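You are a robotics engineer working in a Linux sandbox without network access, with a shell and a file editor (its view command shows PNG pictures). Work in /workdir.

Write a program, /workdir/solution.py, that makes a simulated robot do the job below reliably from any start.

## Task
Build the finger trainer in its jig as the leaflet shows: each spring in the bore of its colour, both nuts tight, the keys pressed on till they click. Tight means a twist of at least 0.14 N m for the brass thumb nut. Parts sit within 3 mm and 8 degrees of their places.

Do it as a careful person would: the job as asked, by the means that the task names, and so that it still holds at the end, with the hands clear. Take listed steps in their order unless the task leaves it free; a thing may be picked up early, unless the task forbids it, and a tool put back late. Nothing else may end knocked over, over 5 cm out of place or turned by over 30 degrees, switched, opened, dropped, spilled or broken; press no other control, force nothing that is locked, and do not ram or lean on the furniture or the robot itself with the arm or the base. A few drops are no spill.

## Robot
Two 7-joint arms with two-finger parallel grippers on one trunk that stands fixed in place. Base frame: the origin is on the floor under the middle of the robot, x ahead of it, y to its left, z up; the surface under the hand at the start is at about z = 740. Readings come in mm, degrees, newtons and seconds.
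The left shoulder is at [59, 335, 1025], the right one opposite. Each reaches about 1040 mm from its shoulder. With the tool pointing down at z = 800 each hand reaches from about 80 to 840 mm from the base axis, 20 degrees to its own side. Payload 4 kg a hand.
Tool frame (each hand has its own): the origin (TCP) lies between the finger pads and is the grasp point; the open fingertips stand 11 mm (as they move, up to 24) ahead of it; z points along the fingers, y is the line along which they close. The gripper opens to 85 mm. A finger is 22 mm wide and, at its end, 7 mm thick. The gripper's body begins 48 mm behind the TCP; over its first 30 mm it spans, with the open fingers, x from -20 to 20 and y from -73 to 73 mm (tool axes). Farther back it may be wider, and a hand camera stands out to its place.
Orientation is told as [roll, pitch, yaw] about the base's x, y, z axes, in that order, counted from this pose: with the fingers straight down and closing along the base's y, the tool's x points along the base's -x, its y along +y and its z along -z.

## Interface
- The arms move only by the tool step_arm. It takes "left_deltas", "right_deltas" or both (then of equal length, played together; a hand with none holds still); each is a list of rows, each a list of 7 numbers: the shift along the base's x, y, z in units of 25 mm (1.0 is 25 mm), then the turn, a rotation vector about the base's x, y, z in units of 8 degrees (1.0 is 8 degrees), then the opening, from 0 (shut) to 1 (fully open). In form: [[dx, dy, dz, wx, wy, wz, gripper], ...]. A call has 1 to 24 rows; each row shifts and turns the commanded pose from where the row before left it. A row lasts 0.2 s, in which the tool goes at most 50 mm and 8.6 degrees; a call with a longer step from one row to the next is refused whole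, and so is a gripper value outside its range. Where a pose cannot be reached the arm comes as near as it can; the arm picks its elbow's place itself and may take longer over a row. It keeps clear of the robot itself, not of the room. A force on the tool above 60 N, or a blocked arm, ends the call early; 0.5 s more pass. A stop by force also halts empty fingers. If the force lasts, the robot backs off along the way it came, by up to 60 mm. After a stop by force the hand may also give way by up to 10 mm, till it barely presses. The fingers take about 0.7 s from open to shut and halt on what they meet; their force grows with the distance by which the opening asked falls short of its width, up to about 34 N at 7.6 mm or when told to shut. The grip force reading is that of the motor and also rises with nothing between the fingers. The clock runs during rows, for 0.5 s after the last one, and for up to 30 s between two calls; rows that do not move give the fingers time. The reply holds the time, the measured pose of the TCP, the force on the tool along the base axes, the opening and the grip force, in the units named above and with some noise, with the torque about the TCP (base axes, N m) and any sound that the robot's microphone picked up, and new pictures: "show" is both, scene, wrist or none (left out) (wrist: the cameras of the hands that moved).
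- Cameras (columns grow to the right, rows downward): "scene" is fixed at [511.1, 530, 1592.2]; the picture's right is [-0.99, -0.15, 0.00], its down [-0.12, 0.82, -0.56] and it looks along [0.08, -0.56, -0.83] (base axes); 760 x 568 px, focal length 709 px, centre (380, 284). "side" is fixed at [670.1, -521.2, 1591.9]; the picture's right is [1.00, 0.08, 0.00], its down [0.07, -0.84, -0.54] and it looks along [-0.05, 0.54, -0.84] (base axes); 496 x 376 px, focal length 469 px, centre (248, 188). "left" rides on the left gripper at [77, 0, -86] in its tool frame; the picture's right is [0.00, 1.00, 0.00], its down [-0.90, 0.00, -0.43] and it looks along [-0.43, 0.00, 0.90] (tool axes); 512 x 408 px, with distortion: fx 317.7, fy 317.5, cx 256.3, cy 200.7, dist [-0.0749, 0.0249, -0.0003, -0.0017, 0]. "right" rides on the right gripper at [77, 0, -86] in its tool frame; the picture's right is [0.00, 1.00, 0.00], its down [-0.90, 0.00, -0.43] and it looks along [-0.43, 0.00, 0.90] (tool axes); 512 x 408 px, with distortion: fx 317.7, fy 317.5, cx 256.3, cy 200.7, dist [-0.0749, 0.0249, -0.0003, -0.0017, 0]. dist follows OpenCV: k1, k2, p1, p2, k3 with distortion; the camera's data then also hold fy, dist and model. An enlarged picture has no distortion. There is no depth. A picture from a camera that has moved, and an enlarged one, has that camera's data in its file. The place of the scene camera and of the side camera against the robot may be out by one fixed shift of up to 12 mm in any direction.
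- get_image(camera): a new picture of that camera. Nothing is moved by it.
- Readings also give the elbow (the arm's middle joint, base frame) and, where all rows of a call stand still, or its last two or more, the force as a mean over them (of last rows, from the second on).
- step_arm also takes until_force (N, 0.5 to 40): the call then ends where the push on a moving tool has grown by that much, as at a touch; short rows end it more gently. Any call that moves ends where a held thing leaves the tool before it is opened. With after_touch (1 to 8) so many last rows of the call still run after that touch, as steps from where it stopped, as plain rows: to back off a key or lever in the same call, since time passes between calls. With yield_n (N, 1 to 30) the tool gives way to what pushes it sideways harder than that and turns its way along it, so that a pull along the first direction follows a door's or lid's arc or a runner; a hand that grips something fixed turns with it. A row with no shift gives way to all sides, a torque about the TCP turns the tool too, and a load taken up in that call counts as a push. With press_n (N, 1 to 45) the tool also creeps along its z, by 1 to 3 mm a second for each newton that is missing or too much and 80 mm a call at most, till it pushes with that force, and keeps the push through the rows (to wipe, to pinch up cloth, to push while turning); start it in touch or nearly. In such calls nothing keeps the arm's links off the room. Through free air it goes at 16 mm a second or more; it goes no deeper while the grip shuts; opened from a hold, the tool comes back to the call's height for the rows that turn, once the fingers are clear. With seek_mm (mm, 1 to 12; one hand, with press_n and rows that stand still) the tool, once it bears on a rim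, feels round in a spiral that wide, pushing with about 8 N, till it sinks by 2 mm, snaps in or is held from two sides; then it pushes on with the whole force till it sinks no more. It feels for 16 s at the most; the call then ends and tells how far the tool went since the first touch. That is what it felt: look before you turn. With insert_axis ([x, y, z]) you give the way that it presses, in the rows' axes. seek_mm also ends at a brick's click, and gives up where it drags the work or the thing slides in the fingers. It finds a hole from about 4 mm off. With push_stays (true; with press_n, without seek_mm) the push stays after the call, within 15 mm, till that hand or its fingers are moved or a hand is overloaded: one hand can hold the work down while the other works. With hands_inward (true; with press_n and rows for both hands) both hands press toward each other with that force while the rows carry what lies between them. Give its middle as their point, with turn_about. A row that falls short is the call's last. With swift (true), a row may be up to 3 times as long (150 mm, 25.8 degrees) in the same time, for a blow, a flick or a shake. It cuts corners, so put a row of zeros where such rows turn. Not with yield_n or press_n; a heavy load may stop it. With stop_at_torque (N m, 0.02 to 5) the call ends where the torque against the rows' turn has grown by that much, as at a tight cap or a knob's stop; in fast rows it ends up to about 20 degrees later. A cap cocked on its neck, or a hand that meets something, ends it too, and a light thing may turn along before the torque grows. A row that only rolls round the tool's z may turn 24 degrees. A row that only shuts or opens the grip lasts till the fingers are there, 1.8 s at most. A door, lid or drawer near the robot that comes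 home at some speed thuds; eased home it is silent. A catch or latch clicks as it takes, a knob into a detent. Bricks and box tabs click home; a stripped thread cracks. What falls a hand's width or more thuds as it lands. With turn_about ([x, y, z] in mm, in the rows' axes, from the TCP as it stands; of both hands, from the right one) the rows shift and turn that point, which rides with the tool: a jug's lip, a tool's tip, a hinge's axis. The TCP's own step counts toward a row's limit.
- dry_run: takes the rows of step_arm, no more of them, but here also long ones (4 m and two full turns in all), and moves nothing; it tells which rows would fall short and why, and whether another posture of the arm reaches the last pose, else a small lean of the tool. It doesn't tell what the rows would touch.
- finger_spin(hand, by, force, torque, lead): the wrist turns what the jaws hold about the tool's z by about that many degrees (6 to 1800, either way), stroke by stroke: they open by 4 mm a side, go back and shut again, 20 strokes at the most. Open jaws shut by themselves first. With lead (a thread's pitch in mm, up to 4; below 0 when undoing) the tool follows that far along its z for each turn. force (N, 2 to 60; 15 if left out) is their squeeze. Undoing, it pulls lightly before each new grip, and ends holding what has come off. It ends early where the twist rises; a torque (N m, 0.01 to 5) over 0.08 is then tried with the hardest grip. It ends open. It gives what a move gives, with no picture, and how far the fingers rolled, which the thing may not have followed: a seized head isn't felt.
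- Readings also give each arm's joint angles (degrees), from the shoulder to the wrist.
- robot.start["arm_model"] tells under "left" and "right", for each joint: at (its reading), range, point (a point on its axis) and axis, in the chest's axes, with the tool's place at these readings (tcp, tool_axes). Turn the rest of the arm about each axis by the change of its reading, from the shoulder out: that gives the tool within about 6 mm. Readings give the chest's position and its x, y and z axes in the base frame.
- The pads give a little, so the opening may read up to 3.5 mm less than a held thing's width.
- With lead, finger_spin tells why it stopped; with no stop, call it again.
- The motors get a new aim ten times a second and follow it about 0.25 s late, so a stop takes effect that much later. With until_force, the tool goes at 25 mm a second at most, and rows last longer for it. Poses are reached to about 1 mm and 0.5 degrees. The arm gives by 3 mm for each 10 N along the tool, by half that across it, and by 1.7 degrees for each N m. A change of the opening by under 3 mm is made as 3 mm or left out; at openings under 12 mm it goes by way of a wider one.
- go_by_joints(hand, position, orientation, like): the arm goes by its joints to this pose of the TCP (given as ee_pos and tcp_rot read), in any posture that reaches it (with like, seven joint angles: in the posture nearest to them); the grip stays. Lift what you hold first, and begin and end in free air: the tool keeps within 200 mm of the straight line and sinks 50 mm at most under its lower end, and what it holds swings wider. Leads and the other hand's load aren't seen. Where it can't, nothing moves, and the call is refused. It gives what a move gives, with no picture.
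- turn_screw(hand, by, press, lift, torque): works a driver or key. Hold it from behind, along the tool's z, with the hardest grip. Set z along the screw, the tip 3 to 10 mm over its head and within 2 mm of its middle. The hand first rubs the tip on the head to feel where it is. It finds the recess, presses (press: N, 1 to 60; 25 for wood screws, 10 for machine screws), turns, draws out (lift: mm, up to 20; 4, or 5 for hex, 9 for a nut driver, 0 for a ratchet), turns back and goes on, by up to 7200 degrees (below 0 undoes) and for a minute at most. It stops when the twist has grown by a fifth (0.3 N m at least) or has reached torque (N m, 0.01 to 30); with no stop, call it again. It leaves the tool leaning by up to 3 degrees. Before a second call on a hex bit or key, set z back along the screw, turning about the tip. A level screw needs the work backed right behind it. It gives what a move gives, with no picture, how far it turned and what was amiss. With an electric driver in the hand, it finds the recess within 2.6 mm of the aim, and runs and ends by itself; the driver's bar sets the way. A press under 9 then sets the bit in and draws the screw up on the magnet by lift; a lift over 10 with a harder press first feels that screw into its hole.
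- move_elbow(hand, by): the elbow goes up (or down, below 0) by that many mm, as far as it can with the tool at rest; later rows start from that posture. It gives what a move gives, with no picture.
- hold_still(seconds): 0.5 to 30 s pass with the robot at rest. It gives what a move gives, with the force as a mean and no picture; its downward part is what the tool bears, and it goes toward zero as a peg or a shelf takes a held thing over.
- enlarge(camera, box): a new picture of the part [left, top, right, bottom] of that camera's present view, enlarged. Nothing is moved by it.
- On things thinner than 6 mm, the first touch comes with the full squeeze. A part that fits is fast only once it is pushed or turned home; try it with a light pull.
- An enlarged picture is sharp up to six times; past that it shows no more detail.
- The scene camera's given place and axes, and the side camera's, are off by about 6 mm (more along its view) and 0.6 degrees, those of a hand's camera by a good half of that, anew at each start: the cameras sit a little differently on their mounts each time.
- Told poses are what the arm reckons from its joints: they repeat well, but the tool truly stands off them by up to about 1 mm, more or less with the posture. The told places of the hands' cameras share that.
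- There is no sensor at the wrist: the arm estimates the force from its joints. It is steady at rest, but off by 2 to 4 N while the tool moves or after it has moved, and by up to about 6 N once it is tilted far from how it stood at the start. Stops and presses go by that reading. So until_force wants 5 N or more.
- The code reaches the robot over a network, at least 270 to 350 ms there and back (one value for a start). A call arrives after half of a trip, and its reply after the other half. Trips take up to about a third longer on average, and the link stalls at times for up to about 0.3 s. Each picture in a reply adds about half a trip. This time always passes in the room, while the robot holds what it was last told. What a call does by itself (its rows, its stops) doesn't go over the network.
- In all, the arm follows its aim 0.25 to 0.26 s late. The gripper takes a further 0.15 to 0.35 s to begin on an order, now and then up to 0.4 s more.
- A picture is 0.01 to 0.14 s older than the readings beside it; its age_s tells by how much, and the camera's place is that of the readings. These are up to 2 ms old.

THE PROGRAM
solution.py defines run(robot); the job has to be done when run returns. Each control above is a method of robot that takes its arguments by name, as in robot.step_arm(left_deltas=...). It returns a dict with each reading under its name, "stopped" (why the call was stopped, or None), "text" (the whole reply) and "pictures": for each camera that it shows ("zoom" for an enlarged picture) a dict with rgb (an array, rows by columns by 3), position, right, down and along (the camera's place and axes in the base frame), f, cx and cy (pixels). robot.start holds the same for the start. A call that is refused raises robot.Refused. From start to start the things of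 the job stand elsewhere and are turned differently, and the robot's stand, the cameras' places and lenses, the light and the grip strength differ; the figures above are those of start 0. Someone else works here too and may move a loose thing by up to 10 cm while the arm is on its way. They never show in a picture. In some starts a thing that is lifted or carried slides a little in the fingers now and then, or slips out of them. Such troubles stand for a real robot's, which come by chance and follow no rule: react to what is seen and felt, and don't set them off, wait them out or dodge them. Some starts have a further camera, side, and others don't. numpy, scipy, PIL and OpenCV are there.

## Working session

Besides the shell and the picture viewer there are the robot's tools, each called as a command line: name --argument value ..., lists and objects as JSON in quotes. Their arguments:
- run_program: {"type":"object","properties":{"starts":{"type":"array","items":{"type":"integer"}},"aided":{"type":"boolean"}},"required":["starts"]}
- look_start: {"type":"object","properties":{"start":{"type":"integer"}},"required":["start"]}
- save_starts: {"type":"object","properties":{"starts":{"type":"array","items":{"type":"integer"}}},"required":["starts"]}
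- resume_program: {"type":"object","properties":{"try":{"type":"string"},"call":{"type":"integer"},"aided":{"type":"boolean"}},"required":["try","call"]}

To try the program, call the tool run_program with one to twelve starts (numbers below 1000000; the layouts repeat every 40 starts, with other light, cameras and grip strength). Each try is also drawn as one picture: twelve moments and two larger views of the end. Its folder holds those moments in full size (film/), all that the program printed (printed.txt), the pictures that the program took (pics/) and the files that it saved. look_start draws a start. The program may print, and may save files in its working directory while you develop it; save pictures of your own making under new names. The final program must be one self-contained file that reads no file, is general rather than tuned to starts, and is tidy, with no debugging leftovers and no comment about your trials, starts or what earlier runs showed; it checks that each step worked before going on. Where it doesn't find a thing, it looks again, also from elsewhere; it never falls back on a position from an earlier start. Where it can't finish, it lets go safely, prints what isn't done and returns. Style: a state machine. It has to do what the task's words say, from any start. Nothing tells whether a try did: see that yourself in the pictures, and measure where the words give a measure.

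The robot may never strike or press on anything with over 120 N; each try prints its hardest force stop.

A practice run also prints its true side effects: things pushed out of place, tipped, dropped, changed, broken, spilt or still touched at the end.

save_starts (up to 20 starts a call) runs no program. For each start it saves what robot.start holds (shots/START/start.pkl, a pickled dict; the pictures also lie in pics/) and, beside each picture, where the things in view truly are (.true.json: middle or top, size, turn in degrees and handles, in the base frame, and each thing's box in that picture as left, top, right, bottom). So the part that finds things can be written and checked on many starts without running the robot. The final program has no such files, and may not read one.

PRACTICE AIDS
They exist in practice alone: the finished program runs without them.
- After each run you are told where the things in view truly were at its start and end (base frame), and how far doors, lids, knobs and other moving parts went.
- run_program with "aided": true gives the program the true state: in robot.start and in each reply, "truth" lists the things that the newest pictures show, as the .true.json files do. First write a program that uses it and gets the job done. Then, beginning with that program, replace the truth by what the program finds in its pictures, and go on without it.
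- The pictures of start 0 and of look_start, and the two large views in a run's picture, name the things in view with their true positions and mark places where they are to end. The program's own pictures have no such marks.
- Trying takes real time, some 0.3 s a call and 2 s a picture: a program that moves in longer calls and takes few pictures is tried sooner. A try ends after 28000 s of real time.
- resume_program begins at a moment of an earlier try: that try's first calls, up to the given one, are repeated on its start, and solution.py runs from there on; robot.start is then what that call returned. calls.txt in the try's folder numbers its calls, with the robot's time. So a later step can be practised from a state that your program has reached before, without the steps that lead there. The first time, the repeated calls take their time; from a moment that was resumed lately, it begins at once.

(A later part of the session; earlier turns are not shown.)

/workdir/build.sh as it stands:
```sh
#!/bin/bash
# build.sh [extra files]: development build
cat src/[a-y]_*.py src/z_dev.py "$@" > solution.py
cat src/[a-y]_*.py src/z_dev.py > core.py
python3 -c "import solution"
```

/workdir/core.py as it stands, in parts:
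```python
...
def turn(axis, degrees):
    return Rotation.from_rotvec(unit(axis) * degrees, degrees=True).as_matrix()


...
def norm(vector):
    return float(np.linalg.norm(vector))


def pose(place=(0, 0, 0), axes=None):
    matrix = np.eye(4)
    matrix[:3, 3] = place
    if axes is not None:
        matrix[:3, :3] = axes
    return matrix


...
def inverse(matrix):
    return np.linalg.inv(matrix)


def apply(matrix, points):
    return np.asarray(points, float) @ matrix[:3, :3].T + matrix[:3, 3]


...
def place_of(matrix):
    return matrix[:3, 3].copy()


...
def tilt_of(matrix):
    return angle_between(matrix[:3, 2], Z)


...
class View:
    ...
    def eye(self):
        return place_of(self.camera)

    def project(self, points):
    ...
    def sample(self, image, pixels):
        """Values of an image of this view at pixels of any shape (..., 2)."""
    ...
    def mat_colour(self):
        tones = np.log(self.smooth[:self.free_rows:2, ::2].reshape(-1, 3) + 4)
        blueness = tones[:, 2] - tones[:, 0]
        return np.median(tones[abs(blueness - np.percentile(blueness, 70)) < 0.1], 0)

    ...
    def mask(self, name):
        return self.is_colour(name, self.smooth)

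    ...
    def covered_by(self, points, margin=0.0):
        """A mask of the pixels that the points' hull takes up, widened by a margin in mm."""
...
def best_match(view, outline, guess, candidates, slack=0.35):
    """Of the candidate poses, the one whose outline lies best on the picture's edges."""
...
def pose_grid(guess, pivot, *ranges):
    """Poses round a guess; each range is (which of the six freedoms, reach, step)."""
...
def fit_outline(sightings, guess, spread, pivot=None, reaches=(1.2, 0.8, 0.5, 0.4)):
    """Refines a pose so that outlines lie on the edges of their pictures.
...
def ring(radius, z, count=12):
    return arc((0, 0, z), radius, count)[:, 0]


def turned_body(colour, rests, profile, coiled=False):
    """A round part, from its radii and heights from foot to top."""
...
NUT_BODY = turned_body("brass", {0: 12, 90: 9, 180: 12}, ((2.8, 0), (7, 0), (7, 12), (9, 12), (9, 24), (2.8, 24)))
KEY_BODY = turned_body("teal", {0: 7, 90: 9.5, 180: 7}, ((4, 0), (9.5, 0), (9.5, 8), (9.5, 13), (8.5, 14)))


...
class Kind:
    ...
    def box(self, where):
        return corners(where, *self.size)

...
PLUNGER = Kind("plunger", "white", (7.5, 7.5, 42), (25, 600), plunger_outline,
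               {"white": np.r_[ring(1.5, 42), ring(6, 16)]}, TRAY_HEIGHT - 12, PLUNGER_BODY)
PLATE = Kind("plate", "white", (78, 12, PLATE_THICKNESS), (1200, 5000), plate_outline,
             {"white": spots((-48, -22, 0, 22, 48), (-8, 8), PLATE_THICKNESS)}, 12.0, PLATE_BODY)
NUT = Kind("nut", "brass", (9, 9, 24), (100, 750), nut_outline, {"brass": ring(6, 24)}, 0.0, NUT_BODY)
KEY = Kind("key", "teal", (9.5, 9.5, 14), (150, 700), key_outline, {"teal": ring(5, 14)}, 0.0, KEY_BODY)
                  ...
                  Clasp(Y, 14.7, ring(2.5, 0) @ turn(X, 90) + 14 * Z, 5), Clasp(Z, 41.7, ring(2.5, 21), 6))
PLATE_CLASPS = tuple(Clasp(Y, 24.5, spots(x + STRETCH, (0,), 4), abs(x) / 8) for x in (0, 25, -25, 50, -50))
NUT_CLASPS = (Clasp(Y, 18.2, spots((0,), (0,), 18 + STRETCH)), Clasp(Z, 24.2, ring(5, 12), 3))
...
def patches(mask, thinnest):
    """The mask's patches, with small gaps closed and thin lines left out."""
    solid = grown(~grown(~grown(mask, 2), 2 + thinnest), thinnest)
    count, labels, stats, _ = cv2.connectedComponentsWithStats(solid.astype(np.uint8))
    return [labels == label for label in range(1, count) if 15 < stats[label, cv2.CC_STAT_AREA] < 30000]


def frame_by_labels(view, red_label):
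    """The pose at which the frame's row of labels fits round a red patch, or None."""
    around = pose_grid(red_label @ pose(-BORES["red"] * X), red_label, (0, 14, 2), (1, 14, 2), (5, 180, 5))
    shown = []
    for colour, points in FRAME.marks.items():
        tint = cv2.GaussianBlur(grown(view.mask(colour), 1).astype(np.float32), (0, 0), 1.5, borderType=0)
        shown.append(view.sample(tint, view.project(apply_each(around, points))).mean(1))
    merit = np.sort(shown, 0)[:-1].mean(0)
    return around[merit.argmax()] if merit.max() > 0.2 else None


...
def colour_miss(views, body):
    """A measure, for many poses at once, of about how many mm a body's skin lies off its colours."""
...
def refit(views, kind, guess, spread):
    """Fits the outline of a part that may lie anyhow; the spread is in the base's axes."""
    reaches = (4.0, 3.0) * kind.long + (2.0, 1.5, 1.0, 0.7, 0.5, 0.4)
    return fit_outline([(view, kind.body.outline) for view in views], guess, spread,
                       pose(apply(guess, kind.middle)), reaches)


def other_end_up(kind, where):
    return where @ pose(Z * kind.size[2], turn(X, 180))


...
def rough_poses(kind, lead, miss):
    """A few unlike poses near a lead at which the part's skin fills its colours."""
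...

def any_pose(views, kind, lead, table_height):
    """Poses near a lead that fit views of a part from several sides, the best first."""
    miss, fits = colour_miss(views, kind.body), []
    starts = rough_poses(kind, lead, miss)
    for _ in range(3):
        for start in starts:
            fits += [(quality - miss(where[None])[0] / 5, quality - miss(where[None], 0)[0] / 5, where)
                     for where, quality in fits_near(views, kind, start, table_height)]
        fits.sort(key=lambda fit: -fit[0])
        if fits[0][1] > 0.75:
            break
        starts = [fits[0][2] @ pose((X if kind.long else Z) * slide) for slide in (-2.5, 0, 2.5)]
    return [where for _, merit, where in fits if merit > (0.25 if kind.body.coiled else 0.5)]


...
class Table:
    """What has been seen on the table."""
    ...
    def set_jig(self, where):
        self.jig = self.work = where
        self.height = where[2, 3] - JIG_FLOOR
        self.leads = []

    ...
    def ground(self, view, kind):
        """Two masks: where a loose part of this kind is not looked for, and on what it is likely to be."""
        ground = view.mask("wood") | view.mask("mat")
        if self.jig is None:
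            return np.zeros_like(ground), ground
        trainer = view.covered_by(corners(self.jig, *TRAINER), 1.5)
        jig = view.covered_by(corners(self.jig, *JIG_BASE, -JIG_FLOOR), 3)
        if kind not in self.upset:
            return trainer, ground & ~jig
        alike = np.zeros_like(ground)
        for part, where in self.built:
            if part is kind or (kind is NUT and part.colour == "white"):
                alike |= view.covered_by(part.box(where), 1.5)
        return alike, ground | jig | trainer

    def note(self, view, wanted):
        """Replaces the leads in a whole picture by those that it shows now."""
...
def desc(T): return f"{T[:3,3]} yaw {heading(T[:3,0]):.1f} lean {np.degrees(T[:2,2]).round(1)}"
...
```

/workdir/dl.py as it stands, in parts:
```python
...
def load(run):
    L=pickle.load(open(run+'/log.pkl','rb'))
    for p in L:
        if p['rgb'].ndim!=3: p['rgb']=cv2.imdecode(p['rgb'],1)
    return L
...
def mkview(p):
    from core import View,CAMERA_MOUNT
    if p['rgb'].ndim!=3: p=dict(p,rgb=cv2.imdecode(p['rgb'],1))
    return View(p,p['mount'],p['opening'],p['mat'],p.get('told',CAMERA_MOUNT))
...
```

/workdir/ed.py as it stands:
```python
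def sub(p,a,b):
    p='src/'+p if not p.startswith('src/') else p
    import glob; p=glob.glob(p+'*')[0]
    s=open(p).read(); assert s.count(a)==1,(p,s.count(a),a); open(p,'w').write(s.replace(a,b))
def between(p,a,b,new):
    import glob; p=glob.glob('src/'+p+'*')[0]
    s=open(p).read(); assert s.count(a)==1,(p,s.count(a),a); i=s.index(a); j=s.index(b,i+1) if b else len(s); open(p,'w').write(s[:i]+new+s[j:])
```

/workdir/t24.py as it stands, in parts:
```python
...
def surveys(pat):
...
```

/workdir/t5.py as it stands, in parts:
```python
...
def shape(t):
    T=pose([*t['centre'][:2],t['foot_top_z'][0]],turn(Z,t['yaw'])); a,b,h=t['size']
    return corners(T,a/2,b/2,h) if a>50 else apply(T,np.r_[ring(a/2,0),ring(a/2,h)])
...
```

View /workdir/view/a.png

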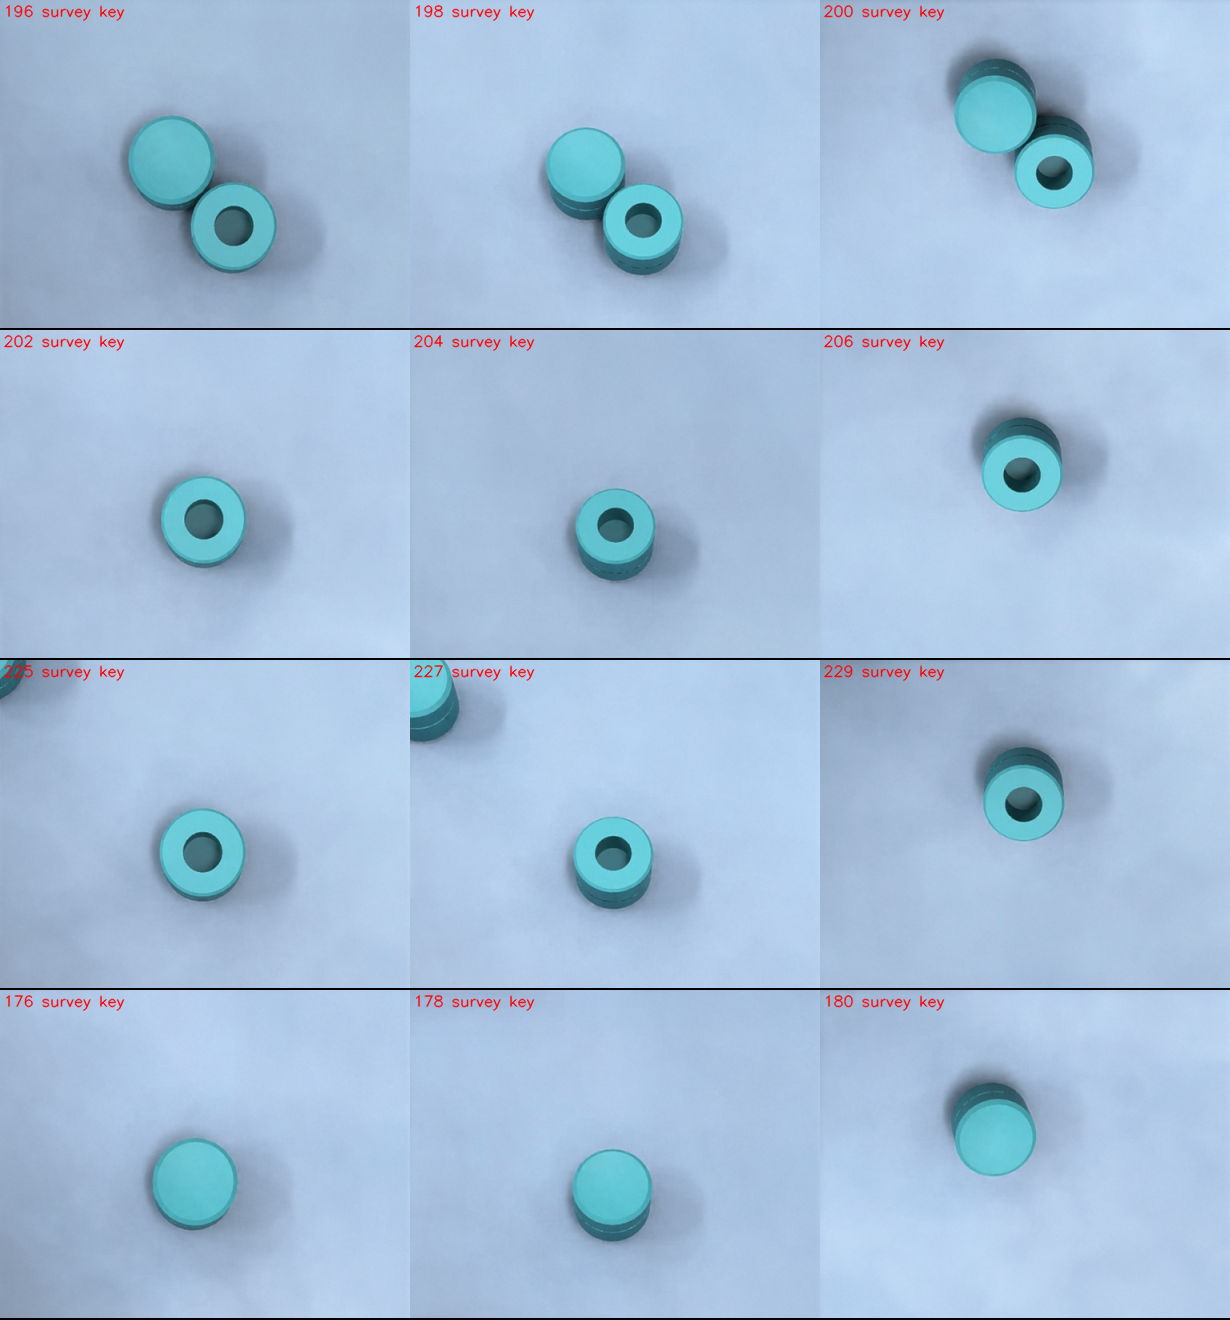

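```bash
cd /workdir; cat > p3.py <<'EOF'
from ed import *
sub('d_','((4, 0), (9.5, 0), (9.5, 8), (9.5, 13), (8.5, 14))','((4.25, 0), (9.5, 0), (9.5, 8), (9.5, 13), (8.5, 14))')
sub('e_','''def any_pose(views, kind, lead, table_height):
''','''def by_its_bore(views, kind, where):
    """A standing key's ends look alike but for the dark bore in its foot; this tells which is up."""
    if kind is not KEY or abs(where[2, 2]) < 0.9:
        return where
    upright = where if where[2, 2] > 0 else other_end_up(kind, where)
    middle, round_it = (sum(view.sample(view.smooth, view.project(apply(upright, ring(radius, kind.size[2])))).mean()
                            for view in views) for radius in (2.5, 6.5))
    return other_end_up(kind, upright) if middle < 0.8 * round_it else upright


def any_pose(views, kind, lead, table_height):
''')
sub('e_','''    starts = rough_poses(kind, lead, miss)
''','''    starts = rough_poses(kind, lead, miss)
    if not kind.long:
        starts.append(best_match(views[0], kind.outline, lead, pose_grid(lead, lead, (0, 14, 0.7), (1, 14, 0.7)), 0.6))
''')
sub('e_','''    return [where for _, merit, where in fits if merit > (0.25 if kind.body.coiled else 0.5)]''','''    return [by_its_bore(views, kind, where) for _, merit, where in fits if merit > (0.25 if kind.body.coiled else 0.5)]''')
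EOF
python3 p3.py; ./build.sh; python3 t24.py 023 key | cut -c1-170 | grep -v "749.0\], 0.0, 90"
```

```text
023_start13/151 key lead off 2 true ([578.0, -79.0, 749.0], -132.0, 90) old ok -> err [-1.1  0.7  0.6] tilt 90 q 0.64 miss 0.32
023_start13/231 key lead off 2 true ([580.0, -60.0, 749.0], 1.0, 90) old ok -> err [-0.6  0.7  0.8] tilt 90 q 0.65 miss 0.31
023_start19/108 key lead off 1 true ([606.0, 29.0, 749.0], -55.0, 90) old ok -> err [1.8 1.  0.5] tilt 90 q 0.62 miss 0.31
023_start19/164 key lead off 1 true ([610.0, 61.0, 747.0], -80.0, 0) old ok -> err [0.9 1.  0.7] tilt 0 q 0.87 miss 0.32
023_start19/176 key lead off 1 true ([706.0, -174.0, 747.0], -127.0, 0) old ok -> err [ 1.  -1.   0.9] tilt 0 q 0.75 miss 0.34
023_start19/188 key lead off 0 true ([631.0, -278.0, 747.0], -63.0, 0) old ok -> err [ 0.7 -0.4  1.1] tilt 0 q 0.90 miss 0.32
023_start19/196 key lead off 0 true ([663.0, -268.0, 747.0], -93.0, 0) old ok -> err [ 0.2 -0.1  1.1] tilt 0 q 0.72 miss 0.33
023_start23/117 key lead off 1 true ([717.0, -193.0, 747.0], -63.0, 0) old ok -> err [-0.6  0.3  1.3] tilt 0 q 0.88 miss 0.32
023_start23/129 key lead off 1 true ([547.0, -133.0, 747.0], -58.0, 0) old ok -> err [-0.6 -0.5  1. ] tilt 0 q 0.86 miss 0.32
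023_start23/137 key lead off 3 true ([819.0, 55.0, 749.0], -101.0, 90) old ok -> err [1.8 0.1 0.5] tilt 90 q 0.67 miss 0.32
023_start9/178 key lead off 1 true ([757.0, -181.0, 747.0], -113.0, 0) old ok -> err [ 1.1 -0.6  1.1] tilt 0 q 0.74 miss 0.32
023_start9/190 key lead off 1 true ([649.0, -201.0, 747.0], -118.0, 0) old ok -> err [0.7 0.2 0.8] tilt 0 q 0.88 miss 0.32
023_start9/198 key lead off 10 true ([573.0, -181.0, 747.0], -2.0, 180) old none -> err [1.  0.2 0.6] tilt 180 q 0.64 miss 0.32
023_start9/204 key lead off 1 true ([482.0, -33.0, 747.0], 44.0, 180) old none -> err [ 1.3  0.2 -0.3] tilt 180 q 0.55 miss 0.32
023_start9/227 key lead off 1 true ([610.0, -210.0, 747.0], 7.0, 180) old ok -> err [0.8 0.2 0. ] tilt 180 q 0.76 miss 0.32
023_start9/235 key lead off 2 true ([609.0, -210.0, 747.0], 4.0, 180) old ok -> err [ 1.6  0.1 -0.6] tilt 180 q 0.73 miss 0.32
023_start9/243 key lead off 1 true ([609.0, -209.0, 747.0], -3.0, 180) old ok -> err [ 1.2 -0.4  0.2] tilt 180 q 0.78 miss 0.31
023_start9/255 key lead off 2 true ([609.0, -59.0, 747.0], -11.0, 180) old ok -> err [ 1.5 -0.3 -0.1] tilt 180 q 0.78 miss 0.32
023_start9/263 key lead off 1 true ([610.0, -59.0, 747.0], -6.0, 180) old ok -> err [ 0.7 -0.3 -0.4] tilt 180 q 0.69 miss 0.32
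023_start9/271 key lead off 2 true ([609.0, -60.0, 747.0], -10.0, 180) old ok -> err [ 1.2  0.4 -0.2] tilt 180 q 0.69 miss 0.31
023_start9/287 key lead off 1 true ([609.0, -60.0, 747.0], -16.0, 180) old ok -> err [ 1.2 -0.  -0.1] tilt 180 q 0.70 miss 0.31
023_start9/295 key lead off 1 true ([610.0, -60.0, 747.0], -9.0, 180) old ok -> err [ 1.  -0.  -0.4] tilt 180 q 0.75 miss 0.32
023_start9/309 key lead off 2 true ([609.0, 1.0, 747.0], -21.0, 180) old ok -> err [ 1.3 -0.2 -0.3] tilt 180 q 0.65 miss 0.33
023_start9/326 key lead off 1 true ([491.0, -30.0, 747.0], 58.0, 180) old ok -> err [ 0.6  0.  -0.4] tilt 180 q 0.70 miss 0.32
023_start9/340 key lead off 1 true ([610.0, 0.0, 747.0], 67.0, 180) old ok -> err [ 0.6 -0.1 -0.1] tilt 180 q 0.67 miss 0.32
023_start9/354 key lead off 1 true ([610.0, 1.0, 747.0], 70.0, 180) old ok -> err [ 0.6 -0.3 -0.2] tilt 180 q 0.67 miss 0.32
```

```bash
cd /workdir; cat > t27.py <<'EOF'
import dl,sys,t24
from core import *
items=[]
for tag,kind,lead,t,old,V in t24.surveys('023'):
    if tag not in sys.argv[1].split(','): continue
    V=V(); R=any_pose(V,kind,pose(lead),740.); T=R[0]
    for v in V: 
        items.append((v,[(kind.body.outline,T)],f"{tag} {refit([v],kind,T,[.01]*6)[1]:.2f}"))
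ims=[]
import cv2
for v,o,l in items:
    c=v.project(apply(o[0][1],Z*7)); x0,y0=int(c[0])-80,int(c[1])-80
    v.rgb=v.rgb[max(y0,0):y0+160,max(x0,0):x0+160]; v2=v; 
    im=cv2.resize(v.rgb[:,:,::-1],None,fx=2.6,fy=2.6,interpolation=cv2.INTER_CUBIC)
    e=np.concatenate(o[0][0](apply(inverse(o[0][1]),v.eye)))
    for u in v.project(apply(o[0][1],e[:,0]))-[max(x0,0),max(y0,0)]: cv2.circle(im,tuple(int(round(((a+.5)*2.6-.5)*16)) for a in u),18,(255,0,255),-1,cv2.LINE_AA,4)
    cv2.putText(im,l,(3,16),0,0.5,(0,0,255),1); c=np.zeros((416,416,3),np.uint8); c[:im.shape[0],:im.shape[1]]=im; ims.append(c)
cv2.imwrite('view/a.png',np.vstack([np.hstack(ims[i:i+3]) for i in range(0,len(ims),3)]))
EOF
python3 t27.py 023_start9/204,023_start19/108,023_start19/196
```

```text
(no output)
```

View /workdir/view/a.png

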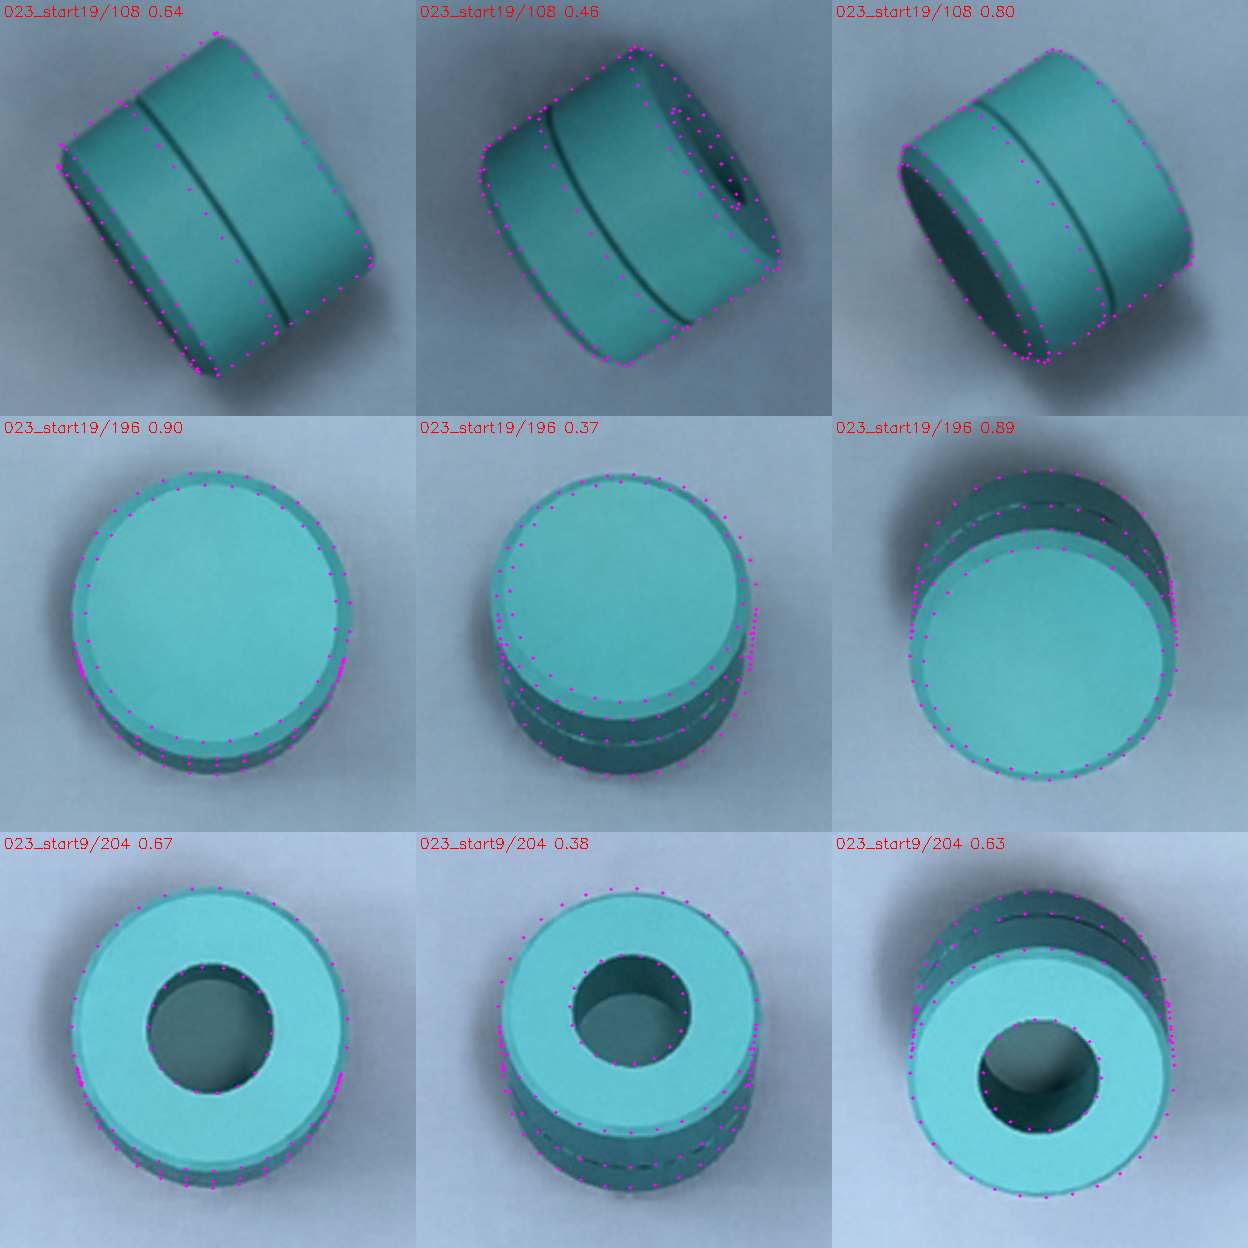

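```bash
cd /workdir; cat > p4.py <<'EOF'
from ed import *
sub('d_','''KEY_BODY = turned_body("teal", {0: 7, 90: 9.5, 180: 7}, ((4.25, 0), (9.5, 0), (9.5, 8), (9.5, 13), (8.5, 14)))''','''KEY_BODY = turned_body("teal", {0: 7, 90: 9.5, 180: 7},
                       ((4.25, 0), (9, 0), (9.5, 0.5), (9.5, 8), (9.5, 13), (8.5, 14)))''')
EOF
python3 p4.py; ./build.sh; cat > t28.py <<'EOF'
import dl,sys,t24,core
from core import *
def each(views,kind,T): return np.mean([fit_outline([(v,kind.body.outline)],T,[.5,.5,.5,0,0,0],pose(apply(T,kind.middle)),(0.9,0.6,0.4))[1] for v in views])
import inspect
src=inspect.getsource(any_pose); src=src[:src.rindex('    return [')]+'    return fits\n'; exec(src.replace('def any_pose','def allfits'),core.__dict__)
seen=set()
for pat in sys.argv[1].split(','):
  for tag,kind,lead,t,old,V in t24.surveys(pat):
    if t is None: continue
    key=(tag.split('/')[0],kind.name,tuple((lead/25).round()))
    if key in seen: continue
    seen.add(key); V=V(); c=np.array(t[0],float)
    F=core.allfits(V,kind,pose(lead,turn(Z,t[1]*kind.long)),740.); _,m,T=F[0]; miss=colour_miss(V,kind.body)(T[None],0)[0]
    err=norm(apply(T,kind.middle)-c)
    print(f"{'TRUE ' if err<4 else 'false'} {kind.name.split()[-1]:8} merit {m:.2f} each {each(V,kind,T)-miss/5:.2f} miss {miss:.2f} err {err:.0f} lead off {norm((lead-c)[:2]):.0f} tilt {tilt_of(T):.0f}/{t[2]} {tag}",flush=True)
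EOF
time python3 t28.py 023,022 > o28.txt; sort o28.txt | awk '{print}' | cut -c1-110 | awk '$1=="false" || $4<0.62' 
```

```text
TRUE  frame    merit 0.58 each 0.58 miss 0.91 err 1 lead off 4 tilt 90/90 022_start1/16
TRUE  key      merit 0.59 each 0.56 miss 0.31 err 2 lead off 1 tilt 90/90 023_start19/108
TRUE  key      merit 0.60 each 0.63 miss 0.32 err 1 lead off 1 tilt 180/180 023_start9/204
TRUE  key      merit 0.61 each 0.67 miss 0.33 err 1 lead off 2 tilt 180/180 023_start9/309
TRUE  nut      merit 0.51 each 0.47 miss 0.77 err 2 lead off 3 tilt 90/90 023_start13/115
TRUE  nut      merit 0.51 each 0.53 miss 0.62 err 1 lead off 1 tilt 90/90 023_start13/79
TRUE  nut      merit 0.57 each 0.55 miss 0.65 err 1 lead off 1 tilt 90/90 023_start13/87
TRUE  nut      merit 0.61 each 0.54 miss 0.64 err 1 lead off 2 tilt 90/90 023_start9/140
TRUE  spring   merit 0.40 each 0.36 miss 0.85 err 2 lead off 1 tilt 90/90 022_start6/45
TRUE  spring   merit 0.40 each 0.40 miss 0.85 err 1 lead off 0 tilt 90/90 022_start6/53
TRUE  spring   merit 0.42 each 0.35 miss 0.70 err 1 lead off 3 tilt 90/90 022_start4/60
TRUE  spring   merit 0.45 each 0.40 miss 0.76 err 1 lead off 1 tilt 90/90 022_start2/65
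TRUE  spring   merit 0.45 each 0.40 miss 0.82 err 3 lead off 5 tilt 90/89 022_start2/23
TRUE  spring   merit 0.47 each 0.40 miss 0.77 err 1 lead off 2 tilt 90/90 022_start3/76
TRUE  spring   merit 0.47 each 0.41 miss 0.69 err 1 lead off 6 tilt 90/89 022_start1/47
TRUE  spring   merit 0.47 each 0.41 miss 0.80 err 1 lead off 2 tilt 90/90 022_start7/45
TRUE  spring   merit 0.48 each 0.43 miss 0.76 err 1 lead off 2 tilt 90/90 022_start4/112
TRUE  spring   merit 0.48 each 0.45 miss 0.68 err 2 lead off 5 tilt 87/90 022_start4/52
TRUE  spring   merit 0.48 each 0.47 miss 0.82 err 2 lead off 4 tilt 90/90 022_start7/37
TRUE  spring   merit 0.48 each 0.49 miss 0.78 err 3 lead off 4 tilt 88/90 022_start2/109
TRUE  spring   merit 0.49 each 0.45 miss 0.80 err 1 lead off 1 tilt 90/90 022_start2/73
TRUE  spring   merit 0.50 each 0.47 miss 0.68 err 3 lead off 4 tilt 90/90 022_start2/31
TRUE  spring   merit 0.50 each 0.47 miss 0.74 err 1 lead off 1 tilt 90/90 022_start3/84
TRUE  spring   merit 0.51 each 0.50 miss 0.70 err 2 lead off 3 tilt 65/66 022_start7/75
TRUE  spring   merit 0.53 each 0.54 miss 0.66 err 2 lead off 2 tilt 0/180 022_start2/81
TRUE  spring   merit 0.54 each 0.44 miss 0.74 err 3 lead off 4 tilt 90/90 022_start2/101
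TRUE  spring   merit 0.58 each 0.52 miss 0.76 err 2 lead off 3 tilt 90/90 022_start4/96
false plate    merit -0.11 each -0.16 miss 1.89 err 240 lead off 196 tilt 0/180 023_start10/157
false plate    merit -0.48 each -0.57 miss 3.68 err 184 lead off 173 tilt 30/180 023_start10/137
false plate    merit 0.15 each -0.19 miss 4.24 err 181 lead off 174 tilt 55/180 023_start10/148
false plunger  merit -0.03 each 0.01 miss 1.67 err 113 lead off 101 tilt 6/0 023_start9/85
false plunger  merit -0.04 each -0.06 miss 1.48 err 156 lead off 145 tilt 170/0 022_start3/141
false plunger  merit -0.08 each -0.09 miss 1.94 err 121 lead off 101 tilt 174/0 023_start9/91
false plunger  merit -0.09 each -0.08 miss 1.81 err 157 lead off 145 tilt 171/0 023_start10/81
false plunger  merit -0.13 each -0.13 miss 1.87 err 131 lead off 132 tilt 172/97 022_start1/110
false plunger  merit -0.13 each -0.16 miss 1.93 err 74 lead off 73 tilt 8/97 022_start1/116
false plunger  merit -0.16 each -0.13 miss 2.25 err 134 lead off 124 tilt 14/0 022_start6/117
false plunger  merit -0.17 each -0.19 miss 2.31 err 63 lead off 61 tilt 173/97 022_start3/116
false plunger  merit -0.18 each -0.22 miss 2.42 err 140 lead off 124 tilt 164/0 022_start6/111
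false plunger  merit -0.21 each -0.23 miss 2.72 err 95 lead off 80 tilt 7/0 022_start6/125
false plunger  merit -0.25 each -0.25 miss 2.66 err 158 lead off 145 tilt 172/0 023_start10/87
false plunger  merit -44.53 each -44.76 miss 226.51 err 311 lead off 285 tilt 50/0 022_start3/225
false plunger  merit 0.01 each -0.01 miss 1.65 err 153 lead off 147 tilt 12/0 022_start2/158
false plunger  merit 0.01 each -0.10 miss 1.77 err 119 lead off 120 tilt 0/0 022_start2/164
false plunger  merit 0.01 each 0.02 miss 1.70 err 255 lead off 256 tilt 167/97 023_start10/49
false plunger  merit 0.05 each 0.06 miss 1.28 err 105 lead off 82 tilt 174/0 022_start1/166
false plunger  merit 0.10 each 0.08 miss 1.35 err 102 lead off 81 tilt 171/0 022_start2/172
false plunger  merit 0.11 each 0.03 miss 1.36 err 153 lead off 146 tilt 0/0 022_start7/137
false plunger  merit 0.16 each 0.08 miss 1.33 err 35 lead off 46 tilt 97/97 022_start7/104
false spring   merit -0.25 each -0.34 miss 2.63 err 93 lead off 89 tilt 90/90 022_start3/64
false spring   merit -0.31 each -0.32 miss 2.92 err 110 lead off 112 tilt 54/90 022_start2/53
false spring   merit -0.40 each -0.38 miss 3.24 err 97 lead off 68 tilt 78/90 022_start3/70
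real	4m57.931s
user	4m56.809s
sys	0m1.068s
```

```bash
cd /workdir; sed -i 's/if merit > (0.25 if kind.body.coiled else 0.5)\]/if merit > (0.25 if kind.body.coiled else 0.4)]/' src/e_parts.py; ./build.sh; grep -n "CHAOS\|TRUTH" runs/023_start10/trace.txt | sed -n '/CHAOS/,$p' | head -8; python3 - <<'EOF'
import dl
for r in ('023_start10','023_start20'):
    L=dl.load('runs/'+r); print(r,[(i,p['tag']) for i,p in enumerate(L) if p['tag'].startswith('lost')])
EOF
grep -n "CHAOS\|TRUTH" runs/023_start20/trace.txt | sed -n '/CHAOS/,$p' | head -8
```

```text
440:CHAOS 9 4 7
441:    TRUTH [([758.0, -57.0, 743.0], -95.0, 180)]
445:    TRUTH [([758.0, -57.0, 743.0], -95.0, 180)]
453:    TRUTH [([758.0, -57.0, 743.0], -95.0, 180)]
462:    TRUTH [([758.0, -57.0, 743.0], -95.0, 180)]
484:    TRUTH [([758.0, -57.0, 743.0], -95.0, 180)]
501:    TRUTH [([758.0, -57.0, 743.0], -95.0, 180)]
532:    TRUTH [([758.0, -57.0, 743.0], -95.0, 180)]
023_start10 [(44, 'lost plunger'), (125, 'lost plate')]
023_start20 [(68, 'lost plate')]
328:CHAOS 9 5 7
329:    TRUTH [([819.0, 54.0, 743.0], -53.0, 180)]
333:    TRUTH [([819.0, 54.0, 743.0], -53.0, 180)]
```

```bash
cd /workdir; python3 - <<'EOF'
import dl,cv2,numpy as np
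from core import *
ims=[]
for r,i in (('023_start10',125),('023_start20',68)):
    L=dl.load('runs/'+r); v=dl.mkview(L[i]); v.mat=v.mat_colour()
    a=v.rgb[:,:,::-1]; m=a.copy(); m[v.mask('white')]=(255,0,255); m[v.mask('mat')]=(0,120,0)
    ims.append(np.hstack([a,m]))
cv2.imwrite('view/a.png',np.vstack(ims))
EOF
sed -n 320,345p runs/023_start20/trace.txt | cut -c1-200
```

```text
    fit62 pic67 plate_outline [807.67 -30.56 752.22] yaw 108.5 lean [ 0. -0.] q1.00 marks 0.90
  #195 311.4 l  8x [ -0.4  -0.1 -31.8] {'until_force': 8} -> [802.4, -19.9, 774.4] [-10.2, 27.6, 103.8] F[-0.3, -0.8, 0.4] w37.4  
  #196 313.1 l  1x [0. 0. 0.]  -> [802.4, -19.9, 774.8] [-10.2, 27.6, 103.7] F[-0.4, -1.0, 0.9] w24.4  
  #197 314.6 l  3x [ 0.  0. 32.]  -> [801.9, -20.1, 806.3] [-10.2, 27.6, 103.7] F[0.6, -1.8, -0.3] w24.4  
    TRUTH [([809.0, -29.0, 787.0], -72.0, 0)]
AIM [put on the guide plate] call 197 t=315
  #198 317.3 l  9x [-60.7  79.2  94.6]  -> [741.4, 58.9, 900.9] [-10.2, 27.8, 85.4] F[-0.4, -0.8, 0.5] w38.5  heard: thud
  #199 318.8 l  1x [0. 0. 0.]  -> [741.5, 58.9, 901.0] [-10.2, 27.8, 85.4] F[-0.4, -0.8, 0.5] w0.0  
CHAOS 9 5 7
    TRUTH [([819.0, 54.0, 743.0], -53.0, 180)]
LOST [put on the guide plate] call 199 t=319
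  #200 320.5 l  1x [0. 0. 0.]  -> [741.5, 58.8, 901.1] [-10.2, 27.8, 85.4] F[-0.4, -0.7, 0.5] w34.8  
  #201 322.2 l  4x [-4.8 70.8 20.4]  -> [737.0, 129.6, 921.4] [0.0, 18.1, 90.0] F[0.1, -0.5, 1.5] w34.8  
    TRUTH [([819.0, 54.0, 743.0], -53.0, 180)]
FIND [put on the guide plate] call 202 t=322
  #203 325.0 l  6x [  7.4 155.1  -0. ]  -> [743.9, 285.2, 921.1] [0.0, 18.0, 89.9] F[1.8, -1.1, 1.0] w34.8  
FIND [put on the guide plate] call 204 t=325
  #205 329.4 l  14x [-412.   148.3    0.1]  -> [332.4, 432.5, 921.6] [-0.1, 18.0, 89.9] F[-0.3, -1.0, 0.5] w34.8  
FIND [put on the guide plate] call 206 t=329
SEARCH [put on the guide plate] call 206 t=329
  #207 333.3 l  12x [360.8  23.9  40. ]  -> [693.2, 457.3, 960.4] [0.1, 18.0, 89.9] F[1.4, -0.8, -1.6] w34.8  
FIND [put on the guide plate] call 208 t=333
  #209 335.9 l  5x [  45.4 -117.3  -39.8]  -> [738.2, 339.7, 920.8] [0.0, 17.9, 89.9] F[1.1, 0.6, 0.1] w34.8  
FIND [put on the guide plate] call 210 t=336
SEARCH [put on the guide plate] call 210 t=336
  #211 338.1 l  4x [-45.4 -52.8  40.1]  -> [692.8, 287.7, 961.2] [0.0, 17.9, 89.9] F[-0.1, -0.2, 0.6] w34.8  
```

View /workdir/view/a.png

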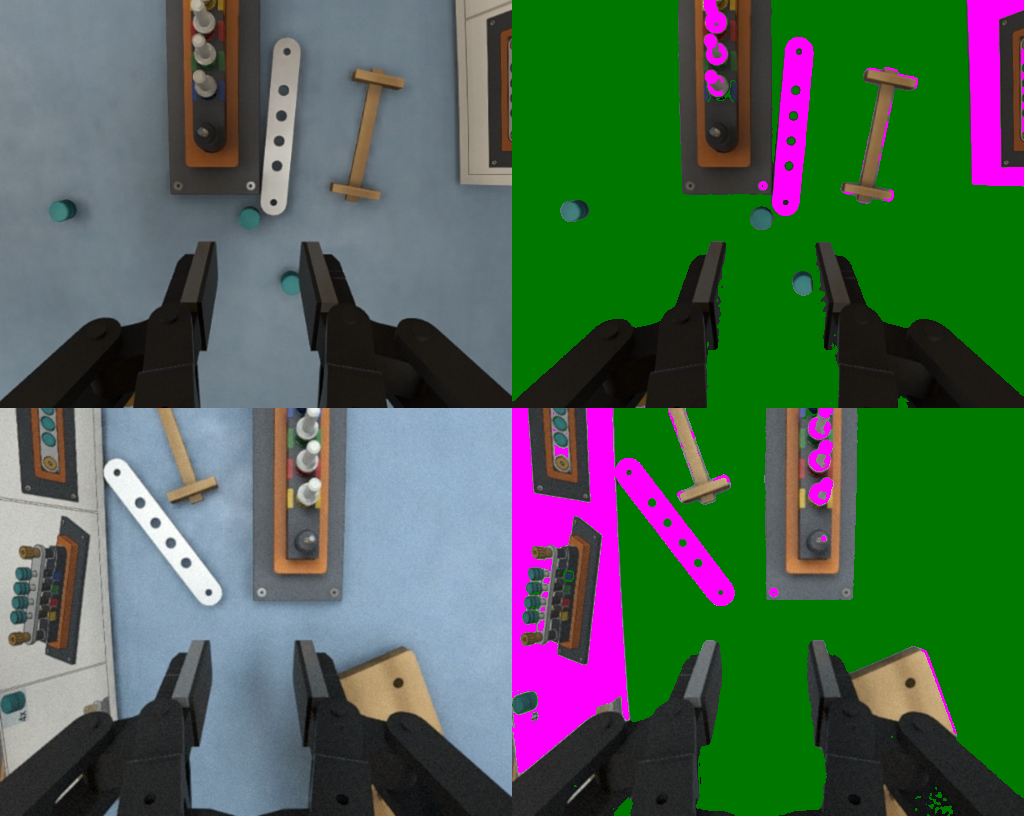

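```bash
cd /workdir; cat > p5.py <<'EOF'
from ed import *
sub('e_','''def frame_by_labels(view, red_label):
''','''def broad(mask, pixels):
    """The parts of a mask into which a disc of that radius fits, with a little margin."""
    cores = cv2.distanceTransform(mask.astype(np.uint8), cv2.DIST_L2, 5) > pixels
    return cv2.distanceTransform((~cores).astype(np.uint8), cv2.DIST_L2, 5) < pixels + 3


def frame_by_labels(view, red_label):
''')
sub('e_','''        alike = np.zeros_like(ground)
        for part, where in self.built:
            if part is kind or (kind is NUT and part.colour == "white"):
                alike |= view.covered_by(part.box(where), 1.5)
        return alike, ground | jig | trainer
''','''        ground |= jig | trainer
        alike = broad(~ground, 24 * view.focal[0] / (view.eye[2] - self.height)) & (kind.colour == "white")
        for part, where in self.built:
            if part is kind or (kind is NUT and part.colour == "white"):
                alike |= view.covered_by(part.box(where), 1.5)
        return alike, ground
''')
sub('e_','for x in (0, 25, -25, 50, -50))','for x in (0, 25, -25, 45, -45, 62, -62))')
EOF
python3 p5.py; ./build.sh; cat > t29.py <<'EOF'
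import dl,cv2,numpy as np
from core import *
L=dl.load('runs/023_start20'); v=dl.mkview(L[68]); v.mat=v.mat_colour()
tb=Table(); tb.set_jig(pose([700,0,750],turn(Z,-90))); tb.upset.add(PLATE); tb.note(v,{PLATE}); print([(desc(l.where),l.likely) for l in tb.leads])
L=dl.load('runs/023_start9'); ims=[]
for i in range(60,100):
    if 'dist' not in L[i]: continue
    v=dl.mkview(L[i]); v.mat=v.mat_colour(); tb=Table(); tb.set_jig(pose([700,0,750],turn(Z,-90))); tb.note(v,{PLUNGER})
    px=v.project(np.array([553,172,765.]))
    print(i,L[i]['tag'],v.eye.round(),px.round(),v.free_rows,[(place_of(l.where).round().tolist(),l.likely) for l in tb.leads])
    if 0<px[0]<512 and 0<px[1]<v.free_rows:
        P=patches(v.mask('white'),2); m=v.rgb[:,:,::-1].copy(); m[v.mask('white')]=(255,0,255)
        for p in P: m[p]=(0,255,0)
        x0,y0=(np.clip(px-40,0,[432,328])).astype(int)
        ims.append(np.vstack([cv2.resize(a[y0:y0+80,x0:x0+80],None,fx=3,fy=3,interpolation=cv2.INTER_NEAREST) for a in (v.rgb[:,:,::-1],m)]))
        cv2.putText(ims[-1],str(i),(3,16),0,0.5,(0,0,255),1)
cv2.imwrite('view/a.png',np.hstack(ims[:7]))
EOF
python3 t29.py
```

```text
[('[832.54  32.2  752.  ] yaw 127.6 lean [0. 0.]', np.True_), ('[877.25 101.33 752.  ] yaw 83.7 lean [0. 0.]', np.False_)]
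61 find plunger [ 613.  286. 1032.] [331.  18.] 225 [([556.0, 177.0, 744.0], np.True_), ([614.0, 252.0, 744.0], np.True_)]
67 search plunger [ 690.   70. 1071.] [390. 262.] 225 [([732.0, 105.0, 740.0], np.False_)]
68 search plunger [ 690.  410. 1070.] [ 410. -103.] 225 []
69 search plunger [ 690. -239. 1071.] [  78. -382.] 221 [([802.0, -93.0, 740.0], np.True_)]
70 find plunger [ 747. -134. 1032.] [ -13. -269.] 221 [([734.0, -108.0, 740.0], np.False_)]
71 search plunger [ 691. -410. 1070.] [  38. -529.] 221 []
72 search plunger [ 691.  -69. 1071.] [ 107. -105.] 221 [([731.0, -106.0, 740.0], np.False_), ([669.0, -106.0, 740.0], np.False_)]
73 search plunger [ 689.  239. 1070.] [401.  87.] 225 [([731.0, 110.0, 740.0], np.False_), ([670.0, 110.0, 740.0], np.False_), ([560.0, 171.0, 744.0], np.True_)]
74 find plunger [ 730. -141. 1030.] [   6. -287.] 221 [([733.0, -109.0, 740.0], np.False_)]
76 find plunger [ 731.  145. 1031.] [460. 193.] 225 [([733.0, 107.0, 740.0], np.False_), ([671.0, 107.0, 740.0], np.False_), ([559.0, 170.0, 744.0], np.True_), ([540.0, 174.0, 744.0], np.True_)]
78 find plunger [ 671.  143. 1031.] [393. 195.] 225 [([731.0, 107.0, 740.0], np.False_), ([669.0, 107.0, 740.0], np.False_), ([553.0, 171.0, 744.0], np.True_)]
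80 search plunger [ 610.  406. 1041.] [ 327. -130.] 225 []
81 search plunger [ 610.   67. 1041.] [318. 276.] 225 [([667.0, 105.0, 740.0], np.False_)]
82 find plunger [ 667.  140. 1031.] [388. 198.] 225 [([885.0, 136.0, 740.0], np.True_), ([730.0, 107.0, 740.0], np.False_), ([669.0, 107.0, 740.0], np.False_), ([551.0, 172.0, 744.0], np.True_)]
84 survey plunger [668.  15. 995.] [386. 239.] 225 [([884.0, 141.0, 740.0], np.True_)]
86 survey plunger [668. 200. 995.] [412. 232.] 225 [([730.0, 110.0, 740.0], np.False_), ([669.0, 110.0, 740.0], np.False_)]
88 find plunger [ 730.  142. 1031.] [459. 196.] 225 [([733.0, 107.0, 740.0], np.False_), ([671.0, 107.0, 740.0], np.False_), ([560.0, 169.0, 744.0], np.True_), ([540.0, 174.0, 744.0], np.True_)]
90 survey plunger [707.  26. 994.] [432. 229.] 225 [([558.0, 164.0, 744.0], np.True_)]
92 survey plunger [733. 200. 995.] [494. 230.] 225 [([733.0, 109.0, 740.0], np.False_)]
94 find plunger [ 742.   82. 1031.] [466. 262.] 225 [([733.0, 105.0, 740.0], np.False_)]
95 find plunger [ 561.  204. 1030.] [266. 119.] 225 [([665.0, 109.0, 740.0], np.False_), ([728.0, 109.0, 740.0], np.False_), ([554.0, 172.0, 744.0], np.True_)]
97 survey plunger [554.  79. 994.] [258. 170.] 225 [([553.0, 172.0, 744.0], np.True_), ([348.0, 176.0, 740.0], np.True_), ([332.0, 218.0, 740.0], np.False_)]
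99 survey plunger [554. 264. 995.] [258. 147.] 225 [([347.0, 60.0, 740.0], np.False_), ([343.0, 101.0, 740.0], np.False_), ([664.0, 112.0, 740.0], np.False_), ([553.0, 171.0, 744.0], np.True_)]
```

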